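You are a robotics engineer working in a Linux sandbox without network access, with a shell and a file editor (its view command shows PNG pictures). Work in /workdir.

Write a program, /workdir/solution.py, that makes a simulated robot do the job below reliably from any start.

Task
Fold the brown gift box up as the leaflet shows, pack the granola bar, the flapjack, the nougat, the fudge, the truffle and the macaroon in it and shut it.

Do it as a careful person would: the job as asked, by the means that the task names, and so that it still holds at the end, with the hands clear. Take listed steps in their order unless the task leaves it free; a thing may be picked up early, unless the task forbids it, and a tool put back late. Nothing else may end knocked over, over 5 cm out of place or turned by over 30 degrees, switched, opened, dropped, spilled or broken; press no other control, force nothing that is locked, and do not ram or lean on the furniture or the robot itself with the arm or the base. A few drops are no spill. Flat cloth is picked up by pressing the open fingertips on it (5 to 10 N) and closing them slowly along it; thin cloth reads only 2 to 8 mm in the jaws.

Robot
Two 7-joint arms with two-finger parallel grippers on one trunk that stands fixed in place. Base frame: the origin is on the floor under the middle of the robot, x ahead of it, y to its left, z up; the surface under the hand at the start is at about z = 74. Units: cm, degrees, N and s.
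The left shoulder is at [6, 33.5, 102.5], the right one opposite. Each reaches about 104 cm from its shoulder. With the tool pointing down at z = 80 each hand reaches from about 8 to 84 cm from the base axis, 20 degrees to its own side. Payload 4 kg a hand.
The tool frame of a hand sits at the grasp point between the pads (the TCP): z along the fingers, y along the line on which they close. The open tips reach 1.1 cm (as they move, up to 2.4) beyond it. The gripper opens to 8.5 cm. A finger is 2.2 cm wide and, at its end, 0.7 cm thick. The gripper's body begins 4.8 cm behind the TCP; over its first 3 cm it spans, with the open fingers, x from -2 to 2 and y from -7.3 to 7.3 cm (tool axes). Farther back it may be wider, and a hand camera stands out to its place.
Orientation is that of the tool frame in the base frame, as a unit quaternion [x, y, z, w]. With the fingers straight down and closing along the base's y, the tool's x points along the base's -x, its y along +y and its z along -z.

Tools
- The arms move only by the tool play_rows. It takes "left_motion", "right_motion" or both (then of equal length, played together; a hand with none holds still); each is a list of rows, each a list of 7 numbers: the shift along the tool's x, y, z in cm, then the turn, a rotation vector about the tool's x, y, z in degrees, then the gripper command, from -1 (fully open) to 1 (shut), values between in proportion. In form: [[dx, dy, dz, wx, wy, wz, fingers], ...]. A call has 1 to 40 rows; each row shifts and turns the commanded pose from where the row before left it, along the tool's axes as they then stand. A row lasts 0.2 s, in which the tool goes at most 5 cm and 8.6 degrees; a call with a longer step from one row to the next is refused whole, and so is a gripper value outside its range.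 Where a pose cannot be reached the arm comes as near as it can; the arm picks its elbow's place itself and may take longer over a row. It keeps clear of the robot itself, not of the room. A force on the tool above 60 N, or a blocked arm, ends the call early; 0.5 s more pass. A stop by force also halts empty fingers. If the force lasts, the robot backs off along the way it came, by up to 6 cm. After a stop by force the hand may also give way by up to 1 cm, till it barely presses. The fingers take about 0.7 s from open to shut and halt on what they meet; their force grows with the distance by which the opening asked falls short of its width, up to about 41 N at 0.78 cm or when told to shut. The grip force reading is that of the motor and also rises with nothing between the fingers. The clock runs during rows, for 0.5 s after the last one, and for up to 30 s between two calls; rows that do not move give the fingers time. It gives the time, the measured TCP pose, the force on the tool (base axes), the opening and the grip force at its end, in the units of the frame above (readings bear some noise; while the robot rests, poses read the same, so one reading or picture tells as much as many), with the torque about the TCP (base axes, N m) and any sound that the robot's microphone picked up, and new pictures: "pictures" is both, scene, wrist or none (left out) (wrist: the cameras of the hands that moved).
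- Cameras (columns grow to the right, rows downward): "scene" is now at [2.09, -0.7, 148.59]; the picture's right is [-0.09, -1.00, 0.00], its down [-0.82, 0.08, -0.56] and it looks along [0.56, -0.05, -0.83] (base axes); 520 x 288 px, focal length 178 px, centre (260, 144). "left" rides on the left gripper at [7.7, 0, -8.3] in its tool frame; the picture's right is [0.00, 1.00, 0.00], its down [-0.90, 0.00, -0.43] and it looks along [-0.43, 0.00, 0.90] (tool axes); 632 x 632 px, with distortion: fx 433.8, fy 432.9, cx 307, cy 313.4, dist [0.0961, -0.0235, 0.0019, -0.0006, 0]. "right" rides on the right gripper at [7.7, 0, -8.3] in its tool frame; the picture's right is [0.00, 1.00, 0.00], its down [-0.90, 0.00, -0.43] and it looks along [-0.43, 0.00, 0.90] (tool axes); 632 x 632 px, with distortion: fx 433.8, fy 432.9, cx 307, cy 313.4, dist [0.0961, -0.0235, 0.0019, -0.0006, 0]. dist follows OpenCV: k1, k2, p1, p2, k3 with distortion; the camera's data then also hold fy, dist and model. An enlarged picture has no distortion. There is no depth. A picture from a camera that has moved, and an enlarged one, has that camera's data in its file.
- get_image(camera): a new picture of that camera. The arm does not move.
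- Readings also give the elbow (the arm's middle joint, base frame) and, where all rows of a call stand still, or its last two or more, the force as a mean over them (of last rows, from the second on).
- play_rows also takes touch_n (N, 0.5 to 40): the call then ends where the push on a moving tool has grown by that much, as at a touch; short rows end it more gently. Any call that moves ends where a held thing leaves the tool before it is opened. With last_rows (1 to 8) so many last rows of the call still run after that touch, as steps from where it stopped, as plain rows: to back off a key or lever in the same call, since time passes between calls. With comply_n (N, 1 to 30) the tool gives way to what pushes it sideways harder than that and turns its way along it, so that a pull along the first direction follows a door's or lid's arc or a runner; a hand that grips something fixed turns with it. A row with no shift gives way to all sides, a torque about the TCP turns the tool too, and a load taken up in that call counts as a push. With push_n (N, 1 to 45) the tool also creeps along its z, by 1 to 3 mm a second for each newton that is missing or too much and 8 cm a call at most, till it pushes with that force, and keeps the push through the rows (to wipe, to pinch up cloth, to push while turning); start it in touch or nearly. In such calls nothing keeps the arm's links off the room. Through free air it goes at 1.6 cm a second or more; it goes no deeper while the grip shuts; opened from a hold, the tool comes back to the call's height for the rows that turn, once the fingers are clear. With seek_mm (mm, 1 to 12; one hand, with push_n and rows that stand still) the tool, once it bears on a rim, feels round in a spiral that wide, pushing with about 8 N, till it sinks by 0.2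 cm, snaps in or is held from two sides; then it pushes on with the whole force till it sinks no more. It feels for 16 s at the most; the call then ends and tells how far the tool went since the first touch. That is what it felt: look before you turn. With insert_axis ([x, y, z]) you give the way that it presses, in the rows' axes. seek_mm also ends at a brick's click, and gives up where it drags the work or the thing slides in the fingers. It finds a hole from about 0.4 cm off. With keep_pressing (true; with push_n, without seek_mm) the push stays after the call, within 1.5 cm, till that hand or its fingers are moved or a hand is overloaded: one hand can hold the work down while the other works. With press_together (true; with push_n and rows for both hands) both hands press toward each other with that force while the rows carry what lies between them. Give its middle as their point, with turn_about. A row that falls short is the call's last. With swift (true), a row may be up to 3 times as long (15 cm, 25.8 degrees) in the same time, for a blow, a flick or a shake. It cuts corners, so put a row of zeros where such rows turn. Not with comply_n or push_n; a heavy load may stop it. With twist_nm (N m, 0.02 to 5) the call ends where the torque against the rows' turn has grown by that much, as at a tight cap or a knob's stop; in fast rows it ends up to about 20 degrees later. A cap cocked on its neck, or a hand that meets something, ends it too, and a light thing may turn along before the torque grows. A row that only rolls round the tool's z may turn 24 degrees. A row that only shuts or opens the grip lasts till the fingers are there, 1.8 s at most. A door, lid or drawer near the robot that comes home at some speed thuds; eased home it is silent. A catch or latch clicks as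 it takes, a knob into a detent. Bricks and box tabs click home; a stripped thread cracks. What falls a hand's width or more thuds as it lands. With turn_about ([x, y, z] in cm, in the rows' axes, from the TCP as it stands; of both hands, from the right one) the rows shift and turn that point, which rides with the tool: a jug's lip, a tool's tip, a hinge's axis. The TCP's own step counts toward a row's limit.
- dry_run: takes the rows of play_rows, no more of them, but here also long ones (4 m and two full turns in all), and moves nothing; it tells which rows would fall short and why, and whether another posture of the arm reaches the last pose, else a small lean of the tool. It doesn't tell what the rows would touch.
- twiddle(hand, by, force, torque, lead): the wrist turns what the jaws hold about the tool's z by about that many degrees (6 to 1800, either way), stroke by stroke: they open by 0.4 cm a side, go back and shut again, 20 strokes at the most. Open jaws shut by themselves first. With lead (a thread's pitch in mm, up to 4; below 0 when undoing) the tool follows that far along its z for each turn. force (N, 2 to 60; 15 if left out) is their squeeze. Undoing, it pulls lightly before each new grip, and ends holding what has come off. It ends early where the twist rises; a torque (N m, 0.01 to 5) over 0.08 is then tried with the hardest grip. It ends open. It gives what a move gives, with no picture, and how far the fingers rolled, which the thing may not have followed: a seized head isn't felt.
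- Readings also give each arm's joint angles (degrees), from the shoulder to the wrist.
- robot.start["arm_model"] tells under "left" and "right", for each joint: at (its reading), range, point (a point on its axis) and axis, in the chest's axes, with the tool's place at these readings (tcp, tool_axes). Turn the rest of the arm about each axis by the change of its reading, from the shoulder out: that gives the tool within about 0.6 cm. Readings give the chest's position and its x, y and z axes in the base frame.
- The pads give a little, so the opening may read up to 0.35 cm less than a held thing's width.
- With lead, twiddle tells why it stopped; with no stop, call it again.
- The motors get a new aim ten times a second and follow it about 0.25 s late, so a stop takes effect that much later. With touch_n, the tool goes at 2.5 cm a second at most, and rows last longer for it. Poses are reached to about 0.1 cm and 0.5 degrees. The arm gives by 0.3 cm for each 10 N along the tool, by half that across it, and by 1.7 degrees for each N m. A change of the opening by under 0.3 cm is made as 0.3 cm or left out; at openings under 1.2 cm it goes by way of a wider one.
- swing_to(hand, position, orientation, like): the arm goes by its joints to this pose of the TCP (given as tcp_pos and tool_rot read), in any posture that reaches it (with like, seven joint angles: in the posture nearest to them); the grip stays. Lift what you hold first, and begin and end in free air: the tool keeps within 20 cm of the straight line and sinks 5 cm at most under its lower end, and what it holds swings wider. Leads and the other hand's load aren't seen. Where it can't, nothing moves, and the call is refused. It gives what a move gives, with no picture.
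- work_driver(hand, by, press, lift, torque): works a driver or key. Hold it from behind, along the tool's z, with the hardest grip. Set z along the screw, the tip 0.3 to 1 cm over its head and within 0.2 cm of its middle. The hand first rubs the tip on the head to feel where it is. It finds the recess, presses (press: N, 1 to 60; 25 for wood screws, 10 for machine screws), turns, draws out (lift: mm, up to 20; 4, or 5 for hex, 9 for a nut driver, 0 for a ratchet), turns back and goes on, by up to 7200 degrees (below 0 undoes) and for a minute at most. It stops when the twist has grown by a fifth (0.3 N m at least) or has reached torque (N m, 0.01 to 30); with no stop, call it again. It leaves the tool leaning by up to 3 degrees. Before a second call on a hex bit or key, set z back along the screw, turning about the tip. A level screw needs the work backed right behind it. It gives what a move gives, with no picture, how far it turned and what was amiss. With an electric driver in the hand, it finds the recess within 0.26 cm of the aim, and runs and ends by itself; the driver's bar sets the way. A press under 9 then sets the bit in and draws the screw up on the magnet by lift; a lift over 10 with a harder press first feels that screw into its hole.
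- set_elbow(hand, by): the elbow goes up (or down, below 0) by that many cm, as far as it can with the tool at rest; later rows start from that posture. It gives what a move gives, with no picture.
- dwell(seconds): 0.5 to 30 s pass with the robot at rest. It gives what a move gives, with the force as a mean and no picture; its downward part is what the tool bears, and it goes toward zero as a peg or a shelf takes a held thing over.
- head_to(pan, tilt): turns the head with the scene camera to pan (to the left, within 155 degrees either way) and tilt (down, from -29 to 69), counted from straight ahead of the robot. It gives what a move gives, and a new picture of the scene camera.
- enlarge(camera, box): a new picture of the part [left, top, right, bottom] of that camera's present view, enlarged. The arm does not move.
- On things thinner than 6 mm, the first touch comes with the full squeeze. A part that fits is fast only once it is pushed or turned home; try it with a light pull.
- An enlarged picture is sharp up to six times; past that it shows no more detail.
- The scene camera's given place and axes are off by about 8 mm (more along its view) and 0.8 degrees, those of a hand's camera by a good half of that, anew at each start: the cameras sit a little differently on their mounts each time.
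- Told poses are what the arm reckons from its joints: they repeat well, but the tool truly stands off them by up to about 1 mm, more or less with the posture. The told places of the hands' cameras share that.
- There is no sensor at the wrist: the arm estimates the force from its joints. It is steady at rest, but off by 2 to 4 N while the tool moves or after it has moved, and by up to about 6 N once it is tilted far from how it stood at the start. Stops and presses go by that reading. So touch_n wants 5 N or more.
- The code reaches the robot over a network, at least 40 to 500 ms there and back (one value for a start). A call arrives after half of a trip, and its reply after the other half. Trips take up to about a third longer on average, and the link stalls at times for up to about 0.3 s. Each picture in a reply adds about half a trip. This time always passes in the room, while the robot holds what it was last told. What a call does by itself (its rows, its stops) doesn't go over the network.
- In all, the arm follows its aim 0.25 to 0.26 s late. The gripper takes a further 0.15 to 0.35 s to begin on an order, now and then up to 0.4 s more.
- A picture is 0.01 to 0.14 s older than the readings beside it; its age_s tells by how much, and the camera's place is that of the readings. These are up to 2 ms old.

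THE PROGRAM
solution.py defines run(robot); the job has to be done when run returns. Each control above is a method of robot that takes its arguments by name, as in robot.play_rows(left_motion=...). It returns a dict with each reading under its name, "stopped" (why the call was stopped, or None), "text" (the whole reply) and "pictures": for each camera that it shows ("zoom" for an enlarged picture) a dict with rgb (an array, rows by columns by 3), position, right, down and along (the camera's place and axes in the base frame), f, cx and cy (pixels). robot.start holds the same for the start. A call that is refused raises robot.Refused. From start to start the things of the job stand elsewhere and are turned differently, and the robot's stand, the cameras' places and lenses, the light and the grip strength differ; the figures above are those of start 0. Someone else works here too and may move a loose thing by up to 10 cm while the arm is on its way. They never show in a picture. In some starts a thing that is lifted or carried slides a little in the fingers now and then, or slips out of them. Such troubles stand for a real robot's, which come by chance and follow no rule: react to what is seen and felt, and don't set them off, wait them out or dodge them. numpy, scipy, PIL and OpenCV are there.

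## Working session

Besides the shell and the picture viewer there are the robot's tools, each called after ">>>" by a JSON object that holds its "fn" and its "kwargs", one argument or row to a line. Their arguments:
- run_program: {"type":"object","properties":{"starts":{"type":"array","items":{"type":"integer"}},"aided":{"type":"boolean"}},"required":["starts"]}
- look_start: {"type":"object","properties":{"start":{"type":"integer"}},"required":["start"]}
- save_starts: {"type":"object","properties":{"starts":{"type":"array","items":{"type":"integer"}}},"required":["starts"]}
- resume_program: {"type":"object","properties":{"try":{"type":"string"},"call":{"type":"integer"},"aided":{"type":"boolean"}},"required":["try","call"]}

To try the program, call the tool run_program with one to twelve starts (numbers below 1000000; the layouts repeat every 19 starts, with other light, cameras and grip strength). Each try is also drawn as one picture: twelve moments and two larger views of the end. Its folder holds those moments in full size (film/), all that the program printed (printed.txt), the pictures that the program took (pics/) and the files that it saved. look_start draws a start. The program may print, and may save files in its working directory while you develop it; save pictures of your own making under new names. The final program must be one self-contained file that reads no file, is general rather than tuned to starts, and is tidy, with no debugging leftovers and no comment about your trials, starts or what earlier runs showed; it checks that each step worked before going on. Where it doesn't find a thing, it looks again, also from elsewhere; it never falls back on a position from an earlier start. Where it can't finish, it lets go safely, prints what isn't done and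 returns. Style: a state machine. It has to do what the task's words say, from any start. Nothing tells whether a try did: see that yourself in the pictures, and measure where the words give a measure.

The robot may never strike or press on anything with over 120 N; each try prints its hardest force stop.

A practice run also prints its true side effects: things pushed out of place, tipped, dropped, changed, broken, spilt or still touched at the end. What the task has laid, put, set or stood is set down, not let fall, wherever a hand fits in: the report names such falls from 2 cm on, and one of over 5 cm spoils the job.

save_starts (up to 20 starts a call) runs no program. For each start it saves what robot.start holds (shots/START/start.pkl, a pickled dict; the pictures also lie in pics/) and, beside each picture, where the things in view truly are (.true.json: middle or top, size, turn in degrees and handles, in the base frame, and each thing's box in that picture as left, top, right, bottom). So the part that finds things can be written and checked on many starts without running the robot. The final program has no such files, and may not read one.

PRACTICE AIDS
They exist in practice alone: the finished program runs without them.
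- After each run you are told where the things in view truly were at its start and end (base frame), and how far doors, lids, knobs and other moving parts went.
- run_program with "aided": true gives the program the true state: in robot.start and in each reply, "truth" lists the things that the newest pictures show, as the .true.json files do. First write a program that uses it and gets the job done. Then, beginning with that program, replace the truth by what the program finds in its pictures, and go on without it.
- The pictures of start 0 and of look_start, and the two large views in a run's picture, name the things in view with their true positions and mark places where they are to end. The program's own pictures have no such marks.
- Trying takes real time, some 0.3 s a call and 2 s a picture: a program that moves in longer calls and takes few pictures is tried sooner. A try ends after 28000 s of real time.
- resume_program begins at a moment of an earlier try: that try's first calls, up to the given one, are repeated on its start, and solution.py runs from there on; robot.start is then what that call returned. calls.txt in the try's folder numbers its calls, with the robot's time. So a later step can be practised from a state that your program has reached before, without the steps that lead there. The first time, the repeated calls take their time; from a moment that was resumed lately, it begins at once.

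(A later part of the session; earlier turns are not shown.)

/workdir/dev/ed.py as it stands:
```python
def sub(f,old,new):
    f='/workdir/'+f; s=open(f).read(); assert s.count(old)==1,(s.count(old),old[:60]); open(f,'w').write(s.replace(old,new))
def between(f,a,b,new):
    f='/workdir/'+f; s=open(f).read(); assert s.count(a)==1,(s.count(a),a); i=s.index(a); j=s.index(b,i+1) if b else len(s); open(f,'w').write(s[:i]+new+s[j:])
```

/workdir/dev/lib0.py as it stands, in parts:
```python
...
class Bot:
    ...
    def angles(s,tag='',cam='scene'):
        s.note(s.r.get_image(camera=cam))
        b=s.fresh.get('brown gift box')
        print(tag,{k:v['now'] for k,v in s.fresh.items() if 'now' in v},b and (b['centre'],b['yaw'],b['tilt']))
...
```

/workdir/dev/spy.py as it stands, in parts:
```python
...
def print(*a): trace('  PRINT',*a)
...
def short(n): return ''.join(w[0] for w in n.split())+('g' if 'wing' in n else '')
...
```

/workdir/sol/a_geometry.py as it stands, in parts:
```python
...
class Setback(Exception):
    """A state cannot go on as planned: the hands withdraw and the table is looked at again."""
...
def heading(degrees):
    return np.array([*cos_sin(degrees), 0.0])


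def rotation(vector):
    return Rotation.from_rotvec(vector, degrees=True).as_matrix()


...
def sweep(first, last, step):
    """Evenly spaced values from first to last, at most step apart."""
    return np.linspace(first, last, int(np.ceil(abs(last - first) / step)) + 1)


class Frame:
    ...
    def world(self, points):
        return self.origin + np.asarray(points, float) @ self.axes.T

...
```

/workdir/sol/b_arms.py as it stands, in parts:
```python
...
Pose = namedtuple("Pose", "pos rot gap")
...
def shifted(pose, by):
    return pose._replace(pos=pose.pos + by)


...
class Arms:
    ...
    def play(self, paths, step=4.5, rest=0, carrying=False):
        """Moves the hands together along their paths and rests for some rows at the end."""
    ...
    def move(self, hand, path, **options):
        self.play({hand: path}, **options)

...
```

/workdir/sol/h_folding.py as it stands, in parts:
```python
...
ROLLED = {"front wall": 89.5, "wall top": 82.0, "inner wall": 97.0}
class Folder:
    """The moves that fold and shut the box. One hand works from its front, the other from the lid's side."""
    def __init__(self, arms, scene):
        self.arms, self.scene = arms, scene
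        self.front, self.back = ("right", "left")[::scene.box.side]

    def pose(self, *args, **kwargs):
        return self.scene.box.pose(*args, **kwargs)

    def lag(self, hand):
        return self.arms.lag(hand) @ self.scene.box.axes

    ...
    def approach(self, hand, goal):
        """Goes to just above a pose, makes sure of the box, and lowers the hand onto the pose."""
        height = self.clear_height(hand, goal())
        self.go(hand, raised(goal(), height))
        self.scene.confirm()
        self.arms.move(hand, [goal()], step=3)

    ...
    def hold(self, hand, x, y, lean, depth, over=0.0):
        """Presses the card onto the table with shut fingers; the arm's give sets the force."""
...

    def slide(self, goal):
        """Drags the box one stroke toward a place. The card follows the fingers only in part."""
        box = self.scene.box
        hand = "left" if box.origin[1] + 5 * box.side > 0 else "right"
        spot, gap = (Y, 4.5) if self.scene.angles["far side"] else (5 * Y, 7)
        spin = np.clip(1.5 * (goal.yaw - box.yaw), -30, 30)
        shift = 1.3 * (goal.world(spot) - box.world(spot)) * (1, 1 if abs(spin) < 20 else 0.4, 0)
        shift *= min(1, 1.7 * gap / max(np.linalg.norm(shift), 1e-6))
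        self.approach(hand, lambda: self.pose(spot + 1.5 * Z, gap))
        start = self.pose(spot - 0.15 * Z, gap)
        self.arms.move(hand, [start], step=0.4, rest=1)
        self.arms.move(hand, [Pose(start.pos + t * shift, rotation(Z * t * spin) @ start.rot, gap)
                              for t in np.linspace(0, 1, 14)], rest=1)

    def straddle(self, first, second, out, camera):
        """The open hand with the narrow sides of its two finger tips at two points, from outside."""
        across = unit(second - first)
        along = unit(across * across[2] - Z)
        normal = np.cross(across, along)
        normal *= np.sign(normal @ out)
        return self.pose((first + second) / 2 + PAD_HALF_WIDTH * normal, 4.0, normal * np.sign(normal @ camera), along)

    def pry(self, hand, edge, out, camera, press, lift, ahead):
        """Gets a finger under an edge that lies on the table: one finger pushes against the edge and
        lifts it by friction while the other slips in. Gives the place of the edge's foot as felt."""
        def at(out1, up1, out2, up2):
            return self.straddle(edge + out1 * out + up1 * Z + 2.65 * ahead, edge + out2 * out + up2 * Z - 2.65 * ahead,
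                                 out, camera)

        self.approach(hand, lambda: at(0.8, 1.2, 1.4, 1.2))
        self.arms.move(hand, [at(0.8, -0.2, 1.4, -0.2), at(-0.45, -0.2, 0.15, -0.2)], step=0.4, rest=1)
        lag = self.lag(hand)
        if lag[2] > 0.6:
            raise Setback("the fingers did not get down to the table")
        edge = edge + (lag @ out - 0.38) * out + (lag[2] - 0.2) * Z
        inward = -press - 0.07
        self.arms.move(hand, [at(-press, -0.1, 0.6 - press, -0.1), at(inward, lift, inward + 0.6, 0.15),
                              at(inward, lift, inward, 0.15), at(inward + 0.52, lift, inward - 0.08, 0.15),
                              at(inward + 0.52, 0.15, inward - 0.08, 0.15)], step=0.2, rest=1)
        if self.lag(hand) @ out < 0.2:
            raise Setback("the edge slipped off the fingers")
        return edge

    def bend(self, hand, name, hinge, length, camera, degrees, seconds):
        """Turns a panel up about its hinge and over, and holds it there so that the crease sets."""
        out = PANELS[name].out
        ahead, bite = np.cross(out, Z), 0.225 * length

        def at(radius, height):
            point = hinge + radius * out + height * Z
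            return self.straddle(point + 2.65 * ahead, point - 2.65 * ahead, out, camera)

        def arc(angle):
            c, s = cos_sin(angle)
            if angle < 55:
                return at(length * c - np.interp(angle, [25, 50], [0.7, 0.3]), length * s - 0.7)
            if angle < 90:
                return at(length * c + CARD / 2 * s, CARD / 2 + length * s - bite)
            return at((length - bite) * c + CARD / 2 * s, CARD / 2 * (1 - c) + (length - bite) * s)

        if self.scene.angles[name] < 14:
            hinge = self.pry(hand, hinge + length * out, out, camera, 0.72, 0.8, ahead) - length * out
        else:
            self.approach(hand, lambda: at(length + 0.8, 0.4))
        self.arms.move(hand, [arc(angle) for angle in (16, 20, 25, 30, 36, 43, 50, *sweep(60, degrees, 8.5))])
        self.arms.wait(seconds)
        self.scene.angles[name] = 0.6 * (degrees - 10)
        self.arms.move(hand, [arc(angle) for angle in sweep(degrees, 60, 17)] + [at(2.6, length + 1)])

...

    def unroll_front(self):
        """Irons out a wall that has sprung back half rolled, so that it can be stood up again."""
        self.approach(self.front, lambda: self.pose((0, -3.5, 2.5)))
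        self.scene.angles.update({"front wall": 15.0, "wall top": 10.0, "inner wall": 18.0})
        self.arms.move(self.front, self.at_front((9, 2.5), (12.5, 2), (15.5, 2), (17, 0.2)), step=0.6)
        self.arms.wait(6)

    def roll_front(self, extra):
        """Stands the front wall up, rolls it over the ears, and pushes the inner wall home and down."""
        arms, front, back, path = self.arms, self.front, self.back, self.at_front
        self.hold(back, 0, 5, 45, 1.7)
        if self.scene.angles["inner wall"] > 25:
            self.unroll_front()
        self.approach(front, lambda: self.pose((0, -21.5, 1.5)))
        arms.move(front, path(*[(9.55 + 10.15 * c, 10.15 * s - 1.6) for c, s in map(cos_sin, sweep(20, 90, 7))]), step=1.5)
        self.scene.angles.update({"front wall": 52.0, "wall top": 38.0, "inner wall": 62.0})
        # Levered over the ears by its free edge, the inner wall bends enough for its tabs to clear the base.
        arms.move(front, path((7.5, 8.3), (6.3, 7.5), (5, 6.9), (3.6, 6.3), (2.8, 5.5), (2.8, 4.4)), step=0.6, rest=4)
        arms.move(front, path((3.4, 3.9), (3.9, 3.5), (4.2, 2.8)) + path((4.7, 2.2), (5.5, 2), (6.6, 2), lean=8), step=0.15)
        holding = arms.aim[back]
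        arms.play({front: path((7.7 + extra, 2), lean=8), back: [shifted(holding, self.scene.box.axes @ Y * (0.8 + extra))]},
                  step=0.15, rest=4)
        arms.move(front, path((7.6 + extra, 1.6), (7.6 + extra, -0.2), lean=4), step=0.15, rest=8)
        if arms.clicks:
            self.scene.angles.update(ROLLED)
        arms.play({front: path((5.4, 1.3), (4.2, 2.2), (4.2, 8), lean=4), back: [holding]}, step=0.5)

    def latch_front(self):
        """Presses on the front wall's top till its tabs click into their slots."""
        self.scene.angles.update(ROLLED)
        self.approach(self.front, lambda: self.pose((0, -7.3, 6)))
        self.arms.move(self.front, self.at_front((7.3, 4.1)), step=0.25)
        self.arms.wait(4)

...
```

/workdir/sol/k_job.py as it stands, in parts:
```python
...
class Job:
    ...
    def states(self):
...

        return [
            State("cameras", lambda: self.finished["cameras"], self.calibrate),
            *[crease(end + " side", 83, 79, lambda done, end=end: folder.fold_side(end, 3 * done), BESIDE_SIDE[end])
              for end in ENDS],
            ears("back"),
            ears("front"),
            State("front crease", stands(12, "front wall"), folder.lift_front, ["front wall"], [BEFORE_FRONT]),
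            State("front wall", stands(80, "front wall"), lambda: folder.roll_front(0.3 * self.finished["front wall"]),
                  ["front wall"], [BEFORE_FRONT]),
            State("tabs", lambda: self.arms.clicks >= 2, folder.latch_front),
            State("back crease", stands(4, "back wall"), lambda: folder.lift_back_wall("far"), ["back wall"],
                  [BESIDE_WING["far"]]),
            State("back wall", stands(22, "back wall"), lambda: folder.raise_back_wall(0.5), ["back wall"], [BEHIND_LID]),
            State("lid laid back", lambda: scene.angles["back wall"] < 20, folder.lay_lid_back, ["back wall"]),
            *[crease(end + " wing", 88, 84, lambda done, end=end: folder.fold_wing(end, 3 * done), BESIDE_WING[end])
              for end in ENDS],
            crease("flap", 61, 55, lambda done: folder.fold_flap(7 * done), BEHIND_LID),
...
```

```bash
cd /workdir; cat > dev/pr <<'E'
#!/usr/bin/env python3
# pr [run number] [starts...]: one line per attempt
import sys,glob,re,os
a=sys.argv[1:]; n=a[0] if a and a[0]!='.' else sorted(os.listdir('/workdir/runs'))[-1].split('_')[0]
for d in sorted(glob.glob(f'/workdir/runs/{n}_*')):
    if a[1:] and d.split('start')[1] not in a[1:]: continue
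    s=open(d+'/log.txt').read()
    s=re.sub(r'(#\d+ t=.*)\n   see',r'\1 ->',s); s=re.sub(r' +',' ',s).replace('[ ','[').replace(' ]',']').replace(' | things 6','').replace('room for ','@')
    s=re.sub(r' err \[(\S+) (\S+) (\S+)\]',lambda m:m[0] if max(abs(float(m[1])),abs(float(m[2])),abs(float(m[3]))/3)>.22 else '',s)
    s=re.sub(r'#\d+ t=','',s)
    print('==',d.split('/')[-1]); print('\n'.join(l[:170] for l in s.splitlines()))
E
dev/pr
```

```text
== 042_start0
 see 8 [45.7 -4.3 12.9]
21 @cameras -> 16 [44.1 -9.8 0.1]
36 cameras -> 40 [44.1 -9.9 0.1]
72 far side -> 57 [44. -10. -0.8] fs=88/86 ffe=-17/-12 fbe=-17
108 near side -> 74 [44.3 -10. -0.1] ffe=-17/-12 ns=87/89 nfe=-17/-22 nbe=-17
143 back ears -> 96 [44.3 -10. -0.3] fs=83/82 ffe=-17/-12 fbe=86 ns=87/83 nfe=-17/-22 nbe=87
184 front ears -> 118 [44.4 -10.1 -0.3] ffe=87/89 nfe=88/90
225 front crease -> 134 [44.4 -10.2 -0.5] fw=22/21
253 front wall
 TEXT 147 heard: click, click
 see 152 [44.5 -10.4 -0.6] fw=88/89 wt=82/84 iw=97/96 fs=90/89 ffe=87/90
296 back crease -> 168 [44.5 -10.4 -0.1] bw=11 ffe=87/90
323 back wall -> 184 [44.6 -10.4 -0.3] bw=30 ffe=87/90
351 lid laid back -> 199 [44.6 -10.3 -0.4] bw=2 ffe=87/90
377 far wing -> 216 [44.7 -10.3 0.3] fwg=93 ffe=87/90
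411 near wing -> 233 [44.7 -10.2 -0.2] ffe=87/90 nwg=92
446 flap -> 251 [44.8 -10.1 -0.1] f=70/68 ffe=87/90
480 lid up -> 267 [44.8 -10.2 -0.3] bw=37 ffe=87/90
512 lid shut -> 292 [44.7 -10.5 -0.7] bw=89 l=90/92 f=85/88 ffe=87/90
 PRINT The box is folded, packed and shut.
END 292 558 ffe=90 fwg=93 f=88 fw=89 iw=96 l=92 nfe=90 wt=84
== 042_start14
 see 8 [46. -3. 5.8] err [-0.73 0.25 0.36]
20 @cameras -> 16 [42.6 -0.3 0.9] err [-0.7 0.18 0.31]
35 cameras -> 39 [43.2 -0.5 0.3]
74 far side -> 56 [43.1 -0.4 1.] fs=88 ffe=-17 fbe=-17/-12
112 near side -> 73 [43.4 -0.3 0.5] fbe=-17/-12 ns=87 nfe=-17 nbe=-17/-20
149 back ears -> 96 [43.5 -0.3 0.9] fs=84 fbe=87/87 nbe=92/91
194 front ears -> 118 [43.6 -0.2 1.1] ffe=93 nfe=88
238 front crease -> 134 [43.6 -0.2 1.4] fw=23
269 front wall
 TEXT 147 heard: click, click
 see 152 [43.8 -0.1 1.7] fw=88 wt=82/80 iw=97 fs=90
314 back crease -> 169 [43.8 -0.3 0.9] bw=12/12
346 back wall -> 185 [43.8 -0.3 1.] bw=31/31
377 lid laid back -> 199 [43.9 -0.3 1.1] bw=2/3
405 far wing -> 216 [44.1 -0.5 0.3] fwg=94/93
443 near wing
 PRINT near wing: the edge slipped off the fingers
 see 230 [44.1 -0.6 0.6]
467 near wing
 PRINT near wing: the edge slipped off the fingers
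 see 244 [44.1 -0.7 0.8]
491 near wing
 PRINT near wing: the edge slipped off the fingers
 see 259 [44.1 -0.8 1.1]
516 near wing
 PRINT near wing: the edge slipped off the fingers
 see 274 [44.2 -0.9 1.6]
541 near wing -> 291 [44.2 -1. 2.]
 PRINT Not done: near wing, flap, lid up, lid shut
END 291 580 bw=8 fbe=87 fwg=93 nbe=90 wt=80
== 042_start17
 see 8 [60.8 3. -16.8] err [0.7 2. -0.27]
23 @cameras -> 16 [52.2 0.8 -1.2] err [0.5 1.78 -0.18]
40 cameras -> 39 [51.7 -0.9 -1.2]
83 far side -> 56 [51.5 -1. -2.4] fs=87 ffe=-17/-10 fbe=-17
125 near side -> 73 [51.8 -1.1 -2.] ffe=-17/-10 ns=86 nfe=-17/-17 nbe=-17
166 back ears -> 96 [51.9 -1.1 -2.2] fs=82 ffe=-17/-10 fbe=87 nbe=88
215 front ears -> 118 [52. -1.2 -2.3] ffe=86/87 nfe=88/90
264 front crease -> 134 [52.1 -1.2 -2.7] fw=22/22
298 front wall
 TEXT 145 stopped in row 32 (right hand): the force on the tool passed its limit at 73 N (the readings are from after the stop); the commanded pose is now the measured on
 PRINT front wall: stopped in row 32 (right hand): the force on the tool passed its limit at 73 N (the readings are from after the stop); the commanded pose is now the me
 see 150 [52.2 -1.4 -2.9] fw=49/53 wt=38/28 iw=62/45 fs=87
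332 front wall -> 173 [52.4 -1.4 -3.4] fw=14/14 wt=38/13 iw=62/19 | things 7
398 @front wall -> 182 [49.6 4. -1.6] wt=38/13 iw=62/19 | things 7
416 @front wall -> 190 [47.6 -1.6 -1.4] wt=38/13 iw=62/19 | things 7
433 @front wall -> 198 [46.9 4. -0.7] wt=38/13 iw=62/19 | things 7
449 @front wall -> 206 [47.2 -1.7 -0.2] wt=38/13 iw=62/19 | things 7
466 @front wall -> 214 [46.7 3.5 -0.3] wt=38/13 iw=62/19 | things 7
482 front wall -> 237 [46.9 3.7 -0.7] fw=15/16 wt=38/17 iw=62/26 | things 7
547 front wall -> 260 [46.9 4.1 -1.3] wt=38/13 iw=62/19 | things 7
612 front wall -> 283 [47.1 4.6 -1.7] wt=38/10 iw=62/14 | things 7
 PRINT Not done: front wall, tabs, back crease, back wall, lid laid back, far wing, near wing, flap, lid up, lid shut
END 283 678 iw=14 nbe=88 wt=10
== 042_start4
 see 8 [47.8 -8.7 -23.] err [0.67 -0.38 0.04]
20 @cameras -> 17 [49.6 -5.7 -13.3] err [0.61 -0.61 0.01]
35 @cameras -> 25 [49.4 2.9 -3.2] err [0.68 -0.52 -0.02]
49 cameras -> 48 [48.6 3.4 -3.2]
86 far side -> 65 [48.5 3.6 -2.1] fs=88 ffe=-17 fbe=-17
125 near side -> 82 [48.8 3.6 -2.6] ns=86 nfe=-17/-16 nbe=-17/-16
162 back ears -> 105 [48.9 3.6 -2.4] fs=83 fbe=86 nbe=90
206 @front ears -> 113 [46.8 4. -0.2]
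221 front ears -> 135 [46.9 4. -0.1] ffe=84 nfe=87/88
262 front crease -> 151 [47. 4.1 0.2] fw=22/22
291 front wall
 TEXT 164 heard: click, click
 see 169 [47.1 4.3 0.6] fw=88/90 wt=82/80 iw=97/99 fs=90 nfe=87/90
335 back crease -> 185 [47.1 4.1 -0.3] bw=11 nfe=87/90
364 back wall -> 201 [47.2 4.1 -0.2] bw=30/30 nfe=87/90
394 lid laid back -> 215 [47.2 4. -0.2] bw=2 l=0/-3 nfe=87/90
420 far wing -> 232 [47.3 3.9 -0.8] bw=5 fwg=93/92 nfe=87/90
458 near wing -> 249 [47.4 3.8 -0.4] nwg=92/92 nfe=87/90
496 flap -> 266 [47.4 3.8 -0.4] f=68/66 nfe=87/90
531 lid up -> 282 [47.4 3.8 -0.3] bw=37/37 f=70/67 nfe=87/90
564 lid shut -> 307 [47.3 4.2 0.] bw=88/88 l=96 f=85/86 ffe=84/90 nfe=87/90
 PRINT The box is folded, packed and shut.
END 307 613 bw=88 ffe=90 f=86 fw=90 iw=99 nbe=89 nfe=90 wt=80
== 042_start8
 see 8 [42.4 -2.6 37.1] err [-0.23 0.44 -0.27]
19 @cameras -> 16 [46.3 -1.8 28.1] err [-0.06 0.37 -0.23]
34 @cameras -> 26 [46.2 -1.5 27.5] err [-0.06 0.37 -0.21]
50 @cameras -> 34 [46. -1.3 26.8] err [-0.06 0.37 -0.19]
64 @cameras -> 43 [45.9 -1.2 26.6] err [-0.07 0.38 -0.19]
79 @cameras -> 51 [45.8 -1.1 26.2] err [-0.08 0.37 -0.24]
92 cameras -> 75 [45.8 -1.4 26.2]
128 @far side -> 83 [45.7 -1.3 26.]
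143 @far side -> 92 [45.7 -1.2 25.8]
158 @far side -> 100 [45.7 -1. 25.5]
172 @far side -> 109 [45.7 -1. 25.4]
187 @far side -> 118 [45.7 -0.9 25.2]
201 far side -> 136 [45.7 -1. 24.4] fs=87 ffe=-17 fbe=-17/-10
240 @near side -> 144 [44.9 -2.3 20.6] ffe=-17/-10
254 @near side -> 152 [44.7 -2.8 19.1] ffe=-17/-10
268 @near side -> 161 [44.6 -3.1 18.5] ffe=-17/-10
284 @near side -> 169 [44.6 -3.3 18.] ffe=-17/-10
297 @near side -> 177 [44.6 -3.4 17.7] ffe=-17/-10
312 near side -> 194 [44.8 -3.5 18.1] ffe=-17/-10 ns=90 nfe=-17/-31 nbe=-17
348 @back ears -> 202 [43.4 -4.2 15.5] ffe=-17/-10 nfe=-17/-31
362 @back ears -> 210 [43.3 -4.4 14.7] ffe=-17/-10 nfe=-17/-31
377 @back ears -> 218 [43.2 -4.5 14.3] ffe=-17/-10 nfe=-17/-31
391 @back ears -> 226 [43.2 -4.6 14.] ffe=-17/-10 nfe=-17/-31
405 @back ears -> 234 [43.1 -4.6 14.] ffe=-17/-10 nfe=-17/-31
419 back ears -> 257 [43.2 -4.6 13.8] fs=83 ffe=-17/-10 fbe=87 nfe=-17/-31 nbe=90
462 @front ears -> 265 [43.1 -4.6 13.4] ffe=-17/-10 nfe=-17/-31
479 @front ears -> 273 [43. -4.7 13.2] ffe=-17/-10 nfe=-17/-31
495 @front ears -> 281 [42.9 -5.4 11.6] ffe=-17/-10 ns=90/86 nfe=-17/-31
511 @front ears -> 290 [42.8 -5.5 11.4] ffe=-17/-10 ns=90/86 nfe=-17/-31
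525 @front ears -> 298 [42.8 -5.6 11.3] ffe=-17/-10 ns=90/86 nfe=-17/-31
538 front ears -> 320 [42.9 -5.7 11.3] ffe=82/86 ns=90/85 nfe=90/93
579 @front crease -> 328 [42.8 -5.7 11.2] ffe=82/86 ns=90/85 nfe=90/93
593 @front crease -> 336 [42.6 -5.8 10.9] ffe=82/86 ns=90/85
606 @front crease -> 344 [42.6 -5.8 10.8] ffe=82/86 ns=90/85
620 @front crease -> 352 [42.5 -5.8 10.7] ffe=82/86 ns=90/85
634 @front crease -> 360 [42.4 -5.8 10.5] ffe=82/86 ns=90/85
649 front crease -> 376 [42.5 -5.9 10.3] fw=24/23 ffe=82/86 ns=90/85
678 @front wall -> 384 [42.4 -5.9 10.2] ffe=82/86 ns=90/85
693 @front wall -> 392 [42.4 -5.9 10.2] ffe=82/86 ns=90/85
707 @front wall -> 401 [42.4 -5.9 10.1] ffe=82/86 ns=90/85
722 @front wall -> 409 [42.4 -5.9 10.1] ffe=82/86 ns=90/85
737 @front wall -> 417 [42.3 -6. 10.] ffe=82/86 ns=90/85
751 front wall
 TEXT 430 heard: click, click
 see 436 [42.5 -6.3 9.8] fw=87/90 wt=82/81 iw=97/98 fs=90 ffe=82/90
796 @back crease -> 444 [42.4 -6.2 9.7] fw=87/90 ffe=82/90
810 @back crease -> 452 [42.4 -6.2 9.7] fw=87/90 ffe=82/90
823 @back crease -> 460 [42.4 -6.2 9.6] fw=87/90 ffe=82/90
837 @back crease -> 468 [42.4 -6.2 9.6] fw=87/90 ffe=82/90
852 @back crease -> 477 [42.3 -6.2 9.5] fw=87/90 ffe=82/90
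867 back crease -> 493 [42.4 -6.2 10.] bw=12 ffe=82/90
894 @back wall -> 501 [42.3 -6.2 9.9] ffe=82/90
908 @back wall -> 509 [42.3 -6.2 9.9] ffe=82/90
921 @back wall -> 517 [42.3 -6.2 9.8] ffe=82/90
935 @back wall -> 525 [42.3 -6.2 9.8] ffe=82/90
948 @back wall -> 533 [42.3 -6.2 9.8] ffe=82/90
961 back wall -> 550 [42.4 -6.2 9.6] bw=31 ffe=82/90
990 @lid laid back -> 558 [42.3 -6.2 9.5] ffe=82/90
1004 @lid laid back -> 566 [42.3 -6.2 9.4] ffe=82/90
1018 @lid laid back -> 574 [42.3 -6.1 9.4] ffe=82/90
1033 @lid laid back -> 582 [42.3 -6.1 9.3] ffe=82/90
1046 @lid laid back -> 590 [42.3 -6.1 9.3] ffe=82/90
1060 lid laid back -> 604 [42.3 -6.1 9.2] bw=2 ffe=82/90
1086 @far wing -> 612 [42.3 -6.1 9.2] ffe=82/90
1100 @far wing -> 620 [42.3 -6.1 9.1] ffe=82/90
1115 @far wing -> 628 [42.3 -6.1 9.1] ffe=82/90
1129 @far wing -> 636 [42.3 -6.1 9.] ffe=82/90
1144 @far wing -> 644 [42.3 -6.1 9.] ffe=82/90
1158 far wing -> 661 [42.3 -6. 9.3] bw=5 fwg=93/92 ffe=82/90
1192 @near wing -> 669 [42.3 -6. 9.3] ffe=82/90
1205 @near wing -> 677 [42.3 -6.1 9.2] ffe=82/90
1218 @near wing -> 685 [42.3 -6.1 9.2] ffe=82/90
1231 @near wing -> 693 [42.3 -6.1 9.1] ffe=82/90
1244 @near wing -> 701 [42.3 -6.1 9.1] ffe=82/90
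1257 near wing -> 719 [42.3 -6. 8.5] ffe=82/90 nwg=90
1293 flap -> 736 [42.3 -5.9 8.5] f=68/67 ffe=82/90
1329 lid up -> 752 [42.4 -5.9 8.3] bw=38 ffe=82/90
1362 lid shut -> 776 [42.3 -6.2 7.8] bw=89 l=90/94 f=85/86 ffe=82/90
 PRINT The box is folded, packed and shut.
END 776 1408 ffe=90 f=86 fw=90 iw=98 l=94 nfe=90 nwg=91 wt=81
== 042_start9
 see 8 [41.5 -3. 2.1] err [1.66 -0.19 0.47]
20 cameras -> 32 [39.9 -2.8 1.6]
67 far side -> 50 [39.1 -2.8 -0.1] fs=88 ffe=-17/-13 fbe=-17
110 near side -> 67 [39.2 -2.9 0.2] ffe=-17/-13 ns=88 nfe=-17/-22 nbe=-17
153 back ears -> 90 [39.3 -2.8 0.1] fs=83 ffe=-17/-13 fbe=87 nfe=-17/-22 nbe=90
202 front ears -> 112 [39.3 -2.9 0.1] ffe=87/88 nfe=90/92
251 front crease -> 128 [39.4 -2.9 -0.2] fw=25/23
286 front wall
 TEXT 141 heard: click, click
 see 146 [39.4 -3. -0.3] fw=88/90 wt=82/80 iw=97/99 fs=90 ffe=87/90
336 back crease -> 162 [39.4 -2.9 0.4] bw=12 ffe=87/90
370 back wall -> 178 [39.4 -2.9 0.2] bw=32 ffe=87/90
404 lid laid back -> 192 [39.4 -2.9 0.2] bw=1 ffe=87/90
436 far wing -> 209 [39.6 -2.7 0.9] fwg=94/93 ffe=87/90
478 near wing -> 227 [39.6 -2.8 0.5] ffe=87/90 nwg=92
526 flap -> 244 [39.6 -2.7 0.5] f=69/67 ffe=87/90
567 lid up -> 260 [39.6 -2.7 0.3] bw=38 ffe=87/90
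607 lid shut -> 284 [39.7 -3.1 -0.1] bw=87 l=90/94 f=85/86 ffe=87/90
 PRINT The box is folded, packed and shut.
END 284 661 ffe=90 fs=89 f=86 fw=90 iw=99 l=94 nfe=90 wt=80
```

```bash
cd /workdir
dev/mv 17 142 147 r; dev/mv 0 143 148 r; echo; dev/mv 14 202 212; dev/mv 14 218 227; dev/mv 4 240 244 r;  dev/mv 0 224 228 l
```

```text
142 312 roll_front/approach r [-0.1 -21.4 1.5] d[-0.06 0.06 -0.04] F[-0 3 -0] 0.0 21 E -15 fs=81 fw=22 ns=82 
143 315 roll_front r [-0.1 -9.5 8.6] d[-0.06 0.1 0.01] F[0 1 0] 0.0 21 E -10 ffe=88 fw=85 iw=7 nfe=90 wt=8 
144 320 roll_front r [0.1 -3 5.3] d[0.05 -0.18 0.93] F[-2 -6 16] 0.0 16 E -6 ffe=116 fw=93 iw=40 nfe=118 wt=48 
145 328 roll_front r [0.1 -4.2 3.7] d[0.11 2.35 1.7] F[0 2 2] 0.0 21 E -4 ffe=89 fw=84 iw=78 nfe=93 wt=44 STOP 
146 331 withdraw/go_home E -24 ffe=87 fw=53 iw=45 nfe=90 wt=28 
147 332 withdraw/go_home/swing_home E -23 ffe=87 fw=53 iw=45 nfe=90 wt=28 
143 267 roll_front r [0 -9.5 8.5] d[0.03 0.02 -0.03] F[-1 -4 1] 0.0 33 E -14 ffe=89 fw=84 iw=7 nfe=90 wt=8 
144 272 roll_front r [0.2 -3 5] d[0.18 -0.22 0.62] F[-2 -7 16] 0.0 33 E -10 ffe=109 fw=92 iw=47 nfe=112 wt=46 
145 279 roll_front r [0 -6.1 1.9] d[0.03 0.44 -0.09] F[1 8 -1] 0.0 33 E -7 ffe=89 fw=89 iw=108 nfe=90 wt=59 
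146 282 roll_front r [0 -6.7 1.8] d[-0.01 1.01 -0.2] F[1 18 -4] 0.0 32 E -8 ffe=90 fw=90 iw=120 nfe=90 wt=60 
147 287 roll_front r [0.1 -6.6 1.1] d[0.08 1.01 1.27] F[-5 16 30] 0.0 32 E -9 ffe=90 fw=90 iw=97 nfe=90 wt=84 
148 292 roll_front r [0.1 -4.2 7.9] d[0.07 -0.01 -0.12] F[1 -0 0] 0.0 33 E -10 ffe=90 fw=89 iw=96 nfe=90 wt=84 

202 412 fold_wing/hold_lid/hold/approach l [-0.1 18.3 1.8] d[-0.05 -0.08 -0.12] F[1 1 3] 0.0 17 E -24 bw=3 ns=89 
203 413 fold_wing/hold_lid/hold l [-0 18.3 1.5] d[-0.01 -0.05 -0.1] F[1 1 3] 0.0 17 E -24 bw=3 ns=89 
204 414 fold_wing/hold_lid/hold l [-0 18.4 0.5] d[-0 -0.05 1.34] F[-6 -10 26] 0.0 16 E -24 bw=3 ns=89 
205 417 bend/pry/approach/go l [-0 18.4 0.5] d[-0 -0.05 1.34] F[-6 -10 26] 0.0 17 r [14.4 21.8 7.4] d[-0.01 -0.02 0.03] F[-1 3 2] 3.99 0 E -15 bw=3 ns=89 
 confirm 206 [43.9 -0.4 1.1] err [-0.11 -0.07 -0.03] bw=-0/3 
207 419 fold_wing/bend/pry/approach l [-0.1 18.3 0.5] d[-0 -0.05 1.34] F[-6 -9 26] 0.0 17 r [14.3 21.8 1.2] d[-0.12 -0.01 0.03] F[-0 2 1] 3.99 0 E -15 bw=3 ns=89 
208 421 fold_wing/bend/pry l [-0 18.3 0.5] d[0.01 -0.05 1.34] F[-6 -10 26] 0.0 17 r [13.6 21.8 0] d[0.44 0.01 0.23] F[6 1 1] 3.96 0 E -15 bw=3 ns=89 
209 425 fold_wing/bend/pry l [-0.1 18.5 0.5] d[-0.05 0.11 1.34] F[-6 -7 25] 0.0 17 r [13.4 22.2 0.4] d[0.54 0.23 0.17] F[10 7 -1] 4.03 1 E -14 bw=3 fwg=13 ns=89 
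210 429 fold_wing/bend l [-0.1 18.5 0.5] d[-0.05 0.11 1.34] F[-5 -7 25] 0.0 17 r [6.5 21.9 1.6] d[0.03 0 0.31] F[1 1 6] 3.99 0 E -14 bw=3 fwg=156 ns=89 
211 436 fold_wing/bend l [-0.1 18.5 0.5] d[-0.04 0.11 1.34] F[-5 -7 25] 0.0 17 r [6.5 21.9 1.5] d[0.01 0.01 0.26] F[1 1 5] 3.99 0 E -14 bw=3 fwg=157 ns=89 
212 439 fold_wing/bend l [-0.1 18.5 0.5] d[-0.04 0.12 1.34] F[-5 -7 25] 0.0 17 r [11.9 21.9 5.1] d[-0.07 -0.05 0.07] F[-1 1 -1] 3.99 0 E -15 bw=3 fwg=93 ns=89 
 confirm 218 [44 -0.5 0.4] err [-0.14 -0.05 0.17] 
219 450 fold_wing/hold_lid/hold/approach l [-0.1 18.4 2.2] d[-0.05 -0.03 -0.1] F[-1 0 3] 0.0 17 E -24 bw=4 fwg=93 ns=89 
220 451 fold_wing/hold_lid/hold l [-0.1 18.3 1.5] d[-0.07 -0.07 -0.13] F[-2 -2 3] 0.0 17 E -24 bw=4 fwg=93 ns=89 
221 452 fold_wing/hold_lid/hold l [-0 18.4 0.5] d[-0.05 -0.06 1.34] F[-6 -10 26] 0.0 17 E -24 bw=4 fwg=93 ns=89 
222 455 bend/pry/approach/go l [-0.1 18.4 0.5] d[-0.05 -0.05 1.34] F[-6 -10 26] 0.0 17 r [-14.5 22 7.4] d[-0.08 -0.06 0.05] F[1 1 -0] 3.99 0 E -20 bw=4 fwg=93 ns=89 
 confirm 223 [44.1 -0.7 0.1] err [-0.1 -0.24 -0.28] b=3 bw=0/4 
224 456 fold_wing/bend/pry/approach l [-0 18.2 0.5] d[-0.05 -0.05 1.34] F[-5 -10 26] 0.0 17 r [-14.5 22 1.3] d[-0.12 -0.08 0.07] F[-1 2 2] 3.99 0 E -19 bw=4 fwg=93 ns=89 
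225 459 fold_wing/bend/pry l [-0 18.2 0.5] d[-0.05 -0.05 1.34] F[-5 -10 26] 0.0 17 r [-13.5 22 0] d[-0.36 -0.02 0.24] F[-8 2 7] 4.03 1 E -19 bw=4 fwg=93 ns=89 
226 462 fold_wing/bend/pry l [0.1 18.3 0.5] d[0.05 0.03 1.34] F[-4 -8 25] 0.0 17 r [-12.8 21.8 0.3] d[-0.1 -0.01 0.14] F[-1 2 3] 3.99 1 E -17 bw=4 fwg=93 ns=89 
227 467 withdraw/go_home E -23 bw=5 fwg=93 wt=80 
240 471 fold_wing/bend/pry/approach r [-14.3 22 1.2] d[0.08 -0.07 0] F[-1 1 2] 3.99 0 E -15 bw=6 fwg=92 ns=89 
241 474 fold_wing/bend/pry r [-13.4 21.9 0.1] d[-0.25 -0.09 0.26] F[-6 1 8] 3.99 0 E -15 bw=6 fwg=92 ns=89 
242 478 fold_wing/bend/pry r [-13.1 21.8 0.1] d[-0.5 0.05 -0.12] F[-8 2 -0] 3.96 0 E -14 bw=6 fwg=92 ns=89 nwg=8 
243 482 fold_wing/bend r [-6.2 21.9 1.6] d[0.1 -0.03 0.27] F[-0 0 5] 3.99 1 E -14 bw=6 fwg=92 ns=89 nwg=155 
244 489 fold_wing/bend r [-6.1 21.9 1.5] d[0.12 -0.03 0.23] F[-0 2 4] 3.99 1 E -14 bw=6 fwg=92 ns=89 nwg=156 
224 423 fold_wing/bend/pry/approach l [-14.4 21.9 1.2] d[-0.03 -0.09 -0.05] F[0 -0 1] 4.0 0 E -12 bw=4 fs=89 fwg=93 
225 426 fold_wing/bend/pry l [-13.5 22 0] d[-0.33 -0.06 0.24] F[-7 -0 10] 4.0 0 E -12 bw=4 fs=89 fwg=93 
226 429 fold_wing/bend/pry l [-13.2 21.9 0.1] d[-0.48 0.11 -0.13] F[-8 -0 1] 4.0 0 E -12 bw=4 fs=89 fwg=93 nwg=8 
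227 434 fold_wing/bend l [-6.3 21.9 1.5] d[0.04 -0.02 0.22] F[1 -0 5] 4.0 0 E -12 bw=4 fs=89 fwg=93 nwg=156 
228 440 fold_wing/bend l [-6.3 21.9 1.5] d[0.06 -0.02 0.17] F[1 -0 4] 4.0 0 E -12 bw=4 fs=89 fwg=93 nwg=157 
```

```bash
cd /workdir && python3 - <<'E'
exec(open('/workdir/dev/ed.py').read())
between('sol/h_folding.py','    def unroll_front(self):','        holding = arms.aim','''    def roll_front(self):
        """Stands the front wall up, rolls it over the ears, and pushes the inner wall home and down."""
        arms, front, back, path = self.arms, self.front, self.back, self.at_front
        self.hold(back, 0, 5, 45, 1.7)
        if self.scene.angles["inner wall"] > 25:
            return self.claw_front()
        self.approach(front, lambda: self.pose((0, -21.5, 1.5)))
        arms.move(front, path(*[(9.55 + 10.15 * c, 10.15 * s - 1.6) for c, s in map(cos_sin, sweep(20, 90, 7))]), step=1.5)
        self.scene.angles.update({"front wall": 52.0, "wall top": 35.0, "inner wall": 55.0})
        # Levered over the ears by its free edge, the inner wall bends enough for its tabs to clear the base.
        arms.move(front, path((7.5, 8.3), (6.3, 7.5), (5, 6.9), (3.6, 6.3), (2.8, 5.5), (2.9, 4.1)), step=0.6, rest=8)
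        for ease in (0, 0.25, 0.5):
            arms.move(front, path((3.3 + ease, 4.9 + ease), (3.9 + ease, 4.8 + ease), (4, 3.8), (4.2, 2.9)), step=0.25)
            if self.lag(front)[2] < 0.6:
                break
        else:
            raise Setback("the inner wall stays on the ears")
        arms.move(front, path((4.7, 2.2), (5.5, 2), (6.6, 2), lean=8), step=0.2)
''')
s=open('/workdir/sol/h_folding.py').read()
s=s.replace('''        arms.play({front: path((7.7 + extra, 2), lean=8), back: [shifted(holding, self.scene.box.axes @ Y * (0.8 + extra))]},
                  step=0.15, rest=4)''','''        arms.play({front: path((7.7, 2), lean=8), back: [shifted(holding, self.scene.box.axes @ Y * 0.8)]}, step=0.15, rest=4)''').replace('7.6 + extra','7.6')
open('/workdir/sol/h_folding.py','w').write(s)
sub('sol/h_folding.py','    def latch_front(self):','''    def claw_front(self):
        """Gathers a wall that has sprung back half rolled between the fingers and closes it."""
        def jaws(inner, outer, height):
            return self.pose((0, -(inner + outer) / 2, height), outer - inner)

        wide, upright, closed = np.array([(7.7, 12.6, 2.4), (5.3, 8.4, 2.4), (7.6, 8.1, 1.8)])
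        self.approach(self.front, lambda: jaws(*wide + (0, 0, 6)))
        self.arms.move(self.front, [jaws(*wide)], step=0.6)
        self.arms.move(self.front, [jaws(*at) for at in np.linspace(wide, upright, 7)], step=0.3)
        self.arms.move(self.front, [jaws(*at) for at in np.linspace(upright, closed, 6)], step=0.15, rest=6)
        self.arms.move(self.front, [jaws(*closed - (0, 0, 1.5))], step=0.15, rest=6)
        if self.arms.clicks:
            self.scene.angles.update(ROLLED)
        self.arms.move(self.front, [jaws(6, 9.7, 1.2)], rest=4)

    def latch_front(self):''')
sub('sol/k_job.py','''lambda: folder.roll_front(0.3 * self.finished["front wall"]),
                  ["front wall"]''','folder.roll_front, ["front wall"]')
sub('sol/h_folding.py','out, camera, 0.72, 0.8, ahead)','out, camera, 0.55, 0.8, ahead)')
sub('sol/h_folding.py','''        inward = -press - 0.07
''','''        press += (0, -0.1, 0.12)[self.slips % 3]
        inward = -press - 0.07
''')
sub('sol/h_folding.py','''            raise Setback("the edge slipped''','''            self.slips += 1
            raise Setback("the edge slipped''')
sub('sol/h_folding.py','''[::scene.box.side]
''','''[::scene.box.side]
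        self.slips = 0
''')
between('sol/h_folding.py','    def slide(self','    def straddle','''    def slide(self, goal):
        """Drags the box one stroke toward a place. The card follows the fingers only in part, and
        turns only while it slides, so the fingers describe loops where the way is short."""
        box = self.scene.box
        hand = "left" if box.origin[1] + 5 * box.side > 0 else "right"
        spot, gap = (Y, 4.5) if self.scene.angles["far side"] else (5 * Y, 7)
        spin = np.clip(1.5 * (goal.yaw - box.yaw), -36, 36)
        shift = 1.25 * (goal.world(spot) - box.world(spot))
        shift *= min(1, 1.7 * gap / max(np.linalg.norm(shift), 1e-6))
        loops = max(0, round((abs(spin) / 2.5 - np.linalg.norm(shift)) / 8))
        self.approach(hand, lambda: self.pose(spot + 1.5 * Z, gap))
        start = self.pose(spot - 0.15 * Z, gap)
        self.arms.move(hand, [start], step=0.4, rest=1)
        self.arms.move(hand, [Pose(start.pos + t * shift + 1.8 * box.side * (Y - heading(90 + 360 * loops * t)),
                                   rotation(Z * t * spin) @ start.rot, gap) for t in np.linspace(0, 1, 14 + 8 * loops)], rest=1)

''')
E
cat > dev/x1.py <<'E'
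def prepare():
    def stop(self,*a): raise SystemExit
    Folder.lift_back_wall=stop; Job.TRIES=2; Job.better_place=lambda *a:None
E
dev/mk 042_start17 150 "front wall" dev/x1.py
```

```text
(no output)
```

>>> {"fn": "resume_program", "kwargs": {
  "try": "042_start17",
  "call": 150,
  "aided": true
}}

```text
start 17: the program ran to its end; ended at 407 s after 39 calls; force stops 1, the hardest at 73 N; side effects: none; picture: runs/043_start17/film.png
truly, at the start (base frame, cm): brown gift box middle [60.1, 1.0, 74.1], turned -17.0 degrees; granola bar middle [80.0, -17.1, 74.8], turned -2.0 degrees; brown gift box inside top [60.1, 1.1, 74.3], turned -17.0 degrees; flapjack middle [79.6, -1.5, 74.9], turned 173.0 degrees; nougat middle [71.1, -25.1, 75.0], turned -90.0 degrees; fudge middle [78.9, -10.0, 75.0], turned -110.0 degrees; truffle middle [60.3, -26.7, 75.1], turned 48.0 degrees; macaroon middle [69.4, -31.8, 75.1], turned 90.0 degrees; brown gift box left back ear middle [52.5, 14.2, 74.1], turned to 0.0 degrees (shut 90.0, open 0.0); brown gift box left lid wing middle [56.4, 23.9, 74.1], turned to 0.0 degrees (shut 90.0, open 0.0); brown gift box left side middle [49.4, 4.1, 74.1], turned to 0.0 degrees (shut 90.0, open 0.0); brown gift box back wall middle [63.1, 11.1, 74.1], turned to -0.0 degrees (shut 90.0, open 0.0); brown gift box lid middle [65.9, 20.8, 74.1], turned to 0.0 degrees (shut 90.0, open 0.0); brown gift box left front ear middle [46.4, -6.2, 74.1], turned to -0.0 degrees (shut 90.0, open 0.0); brown gift box lid flap middle [68.7, 30.0, 74.1], turned to 0.0 degrees (shut 90.0, open 0.0); brown gift box right back ear middle [73.6, 7.9, 74.1], turned to 0.0 degrees (shut 90.0, open 0.0)
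truly, at the end (base frame, cm): brown gift box middle [52.5, 1.3, 74.2], turned -3.0 degrees; granola bar middle [80.0, -17.1, 74.8], turned -2.0 degrees; brown gift box inside top [52.5, 1.5, 74.3], turned -3.0 degrees; flapjack middle [79.6, -1.5, 74.9], turned 173.0 degrees; nougat middle [71.1, -25.1, 75.0], turned -90.0 degrees; fudge middle [78.9, -10.0, 75.0], turned -110.0 degrees; truffle middle [60.3, -26.7, 75.1], turned 48.0 degrees; macaroon middle [69.4, -31.8, 75.1], turned 90.0 degrees; brown gift box lid flap middle [54.1, 31.5, 74.2], turned to 0.0 degrees (shut 90.0, open 0.0); brown gift box inner wall middle [52.0, -9.4, 80.9], turned to 38.8 degrees (shut 90.0, open 0.0); brown gift box left lid wing middle [43.6, 22.8, 74.2], turned to 0.0 degrees (shut 90.0, open 0.0); brown gift box wall top middle [51.9, -9.9, 78.3], turned to 14.5 degrees (shut 90.0, open 0.0); brown gift box lid middle [53.6, 21.9, 74.1], turned to 0.0 degrees (shut 90.0, open 0.0); brown gift box front wall middle [52.0, -8.3, 76.1], turned to 52.4 degrees (shut 90.0, open 0.0); brown gift box left front ear middle [46.3, -6.2, 76.7], turned to 89.9 degrees (shut 90.0, open 0.0); brown gift box right front ear middle [58.0, -7.0, 76.8], turned to 86.7 degrees (shut 90.0, open 0.0)
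truly, parts that move: brown gift box left back ear turns from 90 (shut) to 0 (open) degrees: 0 at the start, -36 to 151.1 on the way, 88.2 at the end; brown gift box left lid wing turns from 90 (shut) to 0 (open) degrees: 0 at the start, 0 to 0 on the way, 0 at the end; brown gift box left side turns from 90 (shut) to 0 (open) degrees: 0 at the start, 0 to 148.6 on the way, 88 at the end; brown gift box back wall turns from 90 (shut) to 0 (open) degrees: -0 at the start, -0 to -0 on the way, 0 at the end; brown gift box lid turns from 90 (shut) to 0 (open) degrees: 0 at the start, 0 to 0 on the way, 0 at the end; brown gift box left front ear turns from 90 (shut) to 0 (open) degrees: -0 at the start, -36 to 154.8 on the way, 89.9 at the end; brown gift box lid flap turns from 90 (shut) to 0 (open) degrees: 0 at the start, 0 to 0 on the way, 0 at the end; brown gift box right back ear turns from 90 (shut) to 0 (open) degrees: 0 at the start, -25.4 to 148.3 on the way, 86.4 at the end
```

```bash
cd /workdir; dev/pr; dev/mv . 12 40 r
```

```text
== 043_start17
 see 5 [52.2 -1.4 -2.9] fw=49/53 wt=38/28 iw=62/45 fs=87 ffe=86/87 fbe=87 ns=86 nfe=88/90 nbe=88
336 front wall -> 22 [52.4 0. -3.1] fw=48/52 wt=38/18 iw=62/45
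370 front wall -> 39 [52.4 1.4 -3.3] fw=47/52 wt=38/14 iw=62/39
 PRINT Not done: front wall, tabs, back crease, back wall, lid laid back, far wing, near wing, flap, lid up, lid shut
END 39 405 fw=52 iw=39 nfe=90 wt=14
 confirm 12 [52.3 -1.4 -3.1] err [-0.15 0.08 -0.23] fw=50/52 wt=38/28 iw=62/45 
13 350 roll_front/claw_front/approach r [0 -10.1 8.4] d[0.04 0.04 -0.02] F[-0 2 1] 4.92 0 E -10 ffe=87 fw=52 iw=45 nfe=90 wt=28 
14 353 roll_front/claw_front r [0 -10.2 2.4] d[0.03 -0.08 -0.01] F[1 1 1] 4.92 0 E -8 ffe=87 fw=52 iw=45 nfe=90 wt=28 
15 356 roll_front/claw_front r [0 -7 3] d[0.03 -0.15 0.5] F[-3 -4 8] 3.72 12 E -7 ffe=89 fw=88 iw=40 nfe=90 wt=6 
16 361 roll_front/claw_front r [0 -7.9 2.9] d[0.03 -0.05 0.92] F[-6 -4 17] 3.67 14 E -8 ffe=88 fw=79 iw=44 nfe=90 wt=11 
17 365 roll_front/claw_front r [0.2 -8 1.1] d[0.14 -0.19 0.45] F[-1 -3 6] 5.12 12 E -7 ffe=87 fw=69 iw=72 nfe=90 wt=17 
18 366 roll_front/claw_front r [0.1 -7.9 1.5] d[0.12 -0.05 0.21] F[0 -2 3] 4.63 11 E -7 ffe=87 fw=72 iw=63 nfe=90 wt=17 
19 370 withdraw/go_home E -23 ffe=87 fw=52 iw=45 nfe=90 wt=18 
23 375 roll_front/hold/approach/go E -23 ffe=87 fs=86 nfe=90 ns=88 
 confirm 24 [52.3 0 -3.1] err [-0.12 0.07 -0.24] 
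25 377 roll_front/hold/approach E -23 ffe=87 fs=86 nfe=90 ns=88 
26 378 roll_front/hold E -23 ffe=87 fs=86 nfe=90 ns=88 
27 380 roll_front/hold E -23 ffe=87 fs=86 nfe=90 ns=88 
28 382 roll_front/claw_front/approach/go r [0 -10.1 9.4] d[0.02 0 -0.03] F[1 -0 1] 4.88 0 E -9 ffe=87 fw=52 iw=45 nfe=90 wt=18 
 confirm 29 [52.4 -0 -3.3] err [-0.14 0.04 -0.43] fw=48/52 wt=38/18 iw=62/45 
30 384 roll_front/claw_front/approach r [-0 -10.2 8.4] d[-0.03 -0.09 0] F[-1 1 -0] 4.88 0 E -9 ffe=87 fw=52 iw=45 nfe=90 wt=18 
31 387 roll_front/claw_front r [0.1 -10.2 2.4] d[0.05 -0.09 -0.03] F[-1 3 -1] 4.88 0 E -8 ffe=87 fw=52 iw=45 nfe=90 wt=18 
32 391 roll_front/claw_front r [0.1 -7.2 2.6] d[0.08 -0.35 0.23] F[-4 -5 6] 2.52 8 E -6 ffe=90 fw=89 iw=23 nfe=90 wt=4 
33 395 roll_front/claw_front r [0.1 -7.9 2.8] d[0.11 -0.01 0.95] F[-1 -1 14] 1.68 14 E -7 ffe=90 fw=89 iw=20 nfe=90 wt=-2 
34 399 roll_front/claw_front r [0.2 -7.8 2.7] d[0.14 0.04 2.43] F[-9 -4 42] 1.56 13 E -7 ffe=90 fw=90 iw=22 nfe=90 wt=-5 
35 402 roll_front/claw_front r [0.1 -8.1 2] d[0.12 -0.25 0.77] F[-3 -4 15] 3.96 7 E -7 ffe=87 fw=70 iw=41 nfe=90 wt=16 
36 405 withdraw/go_home E -24 ffe=87 fw=52 iw=39 nfe=90 wt=14 
```

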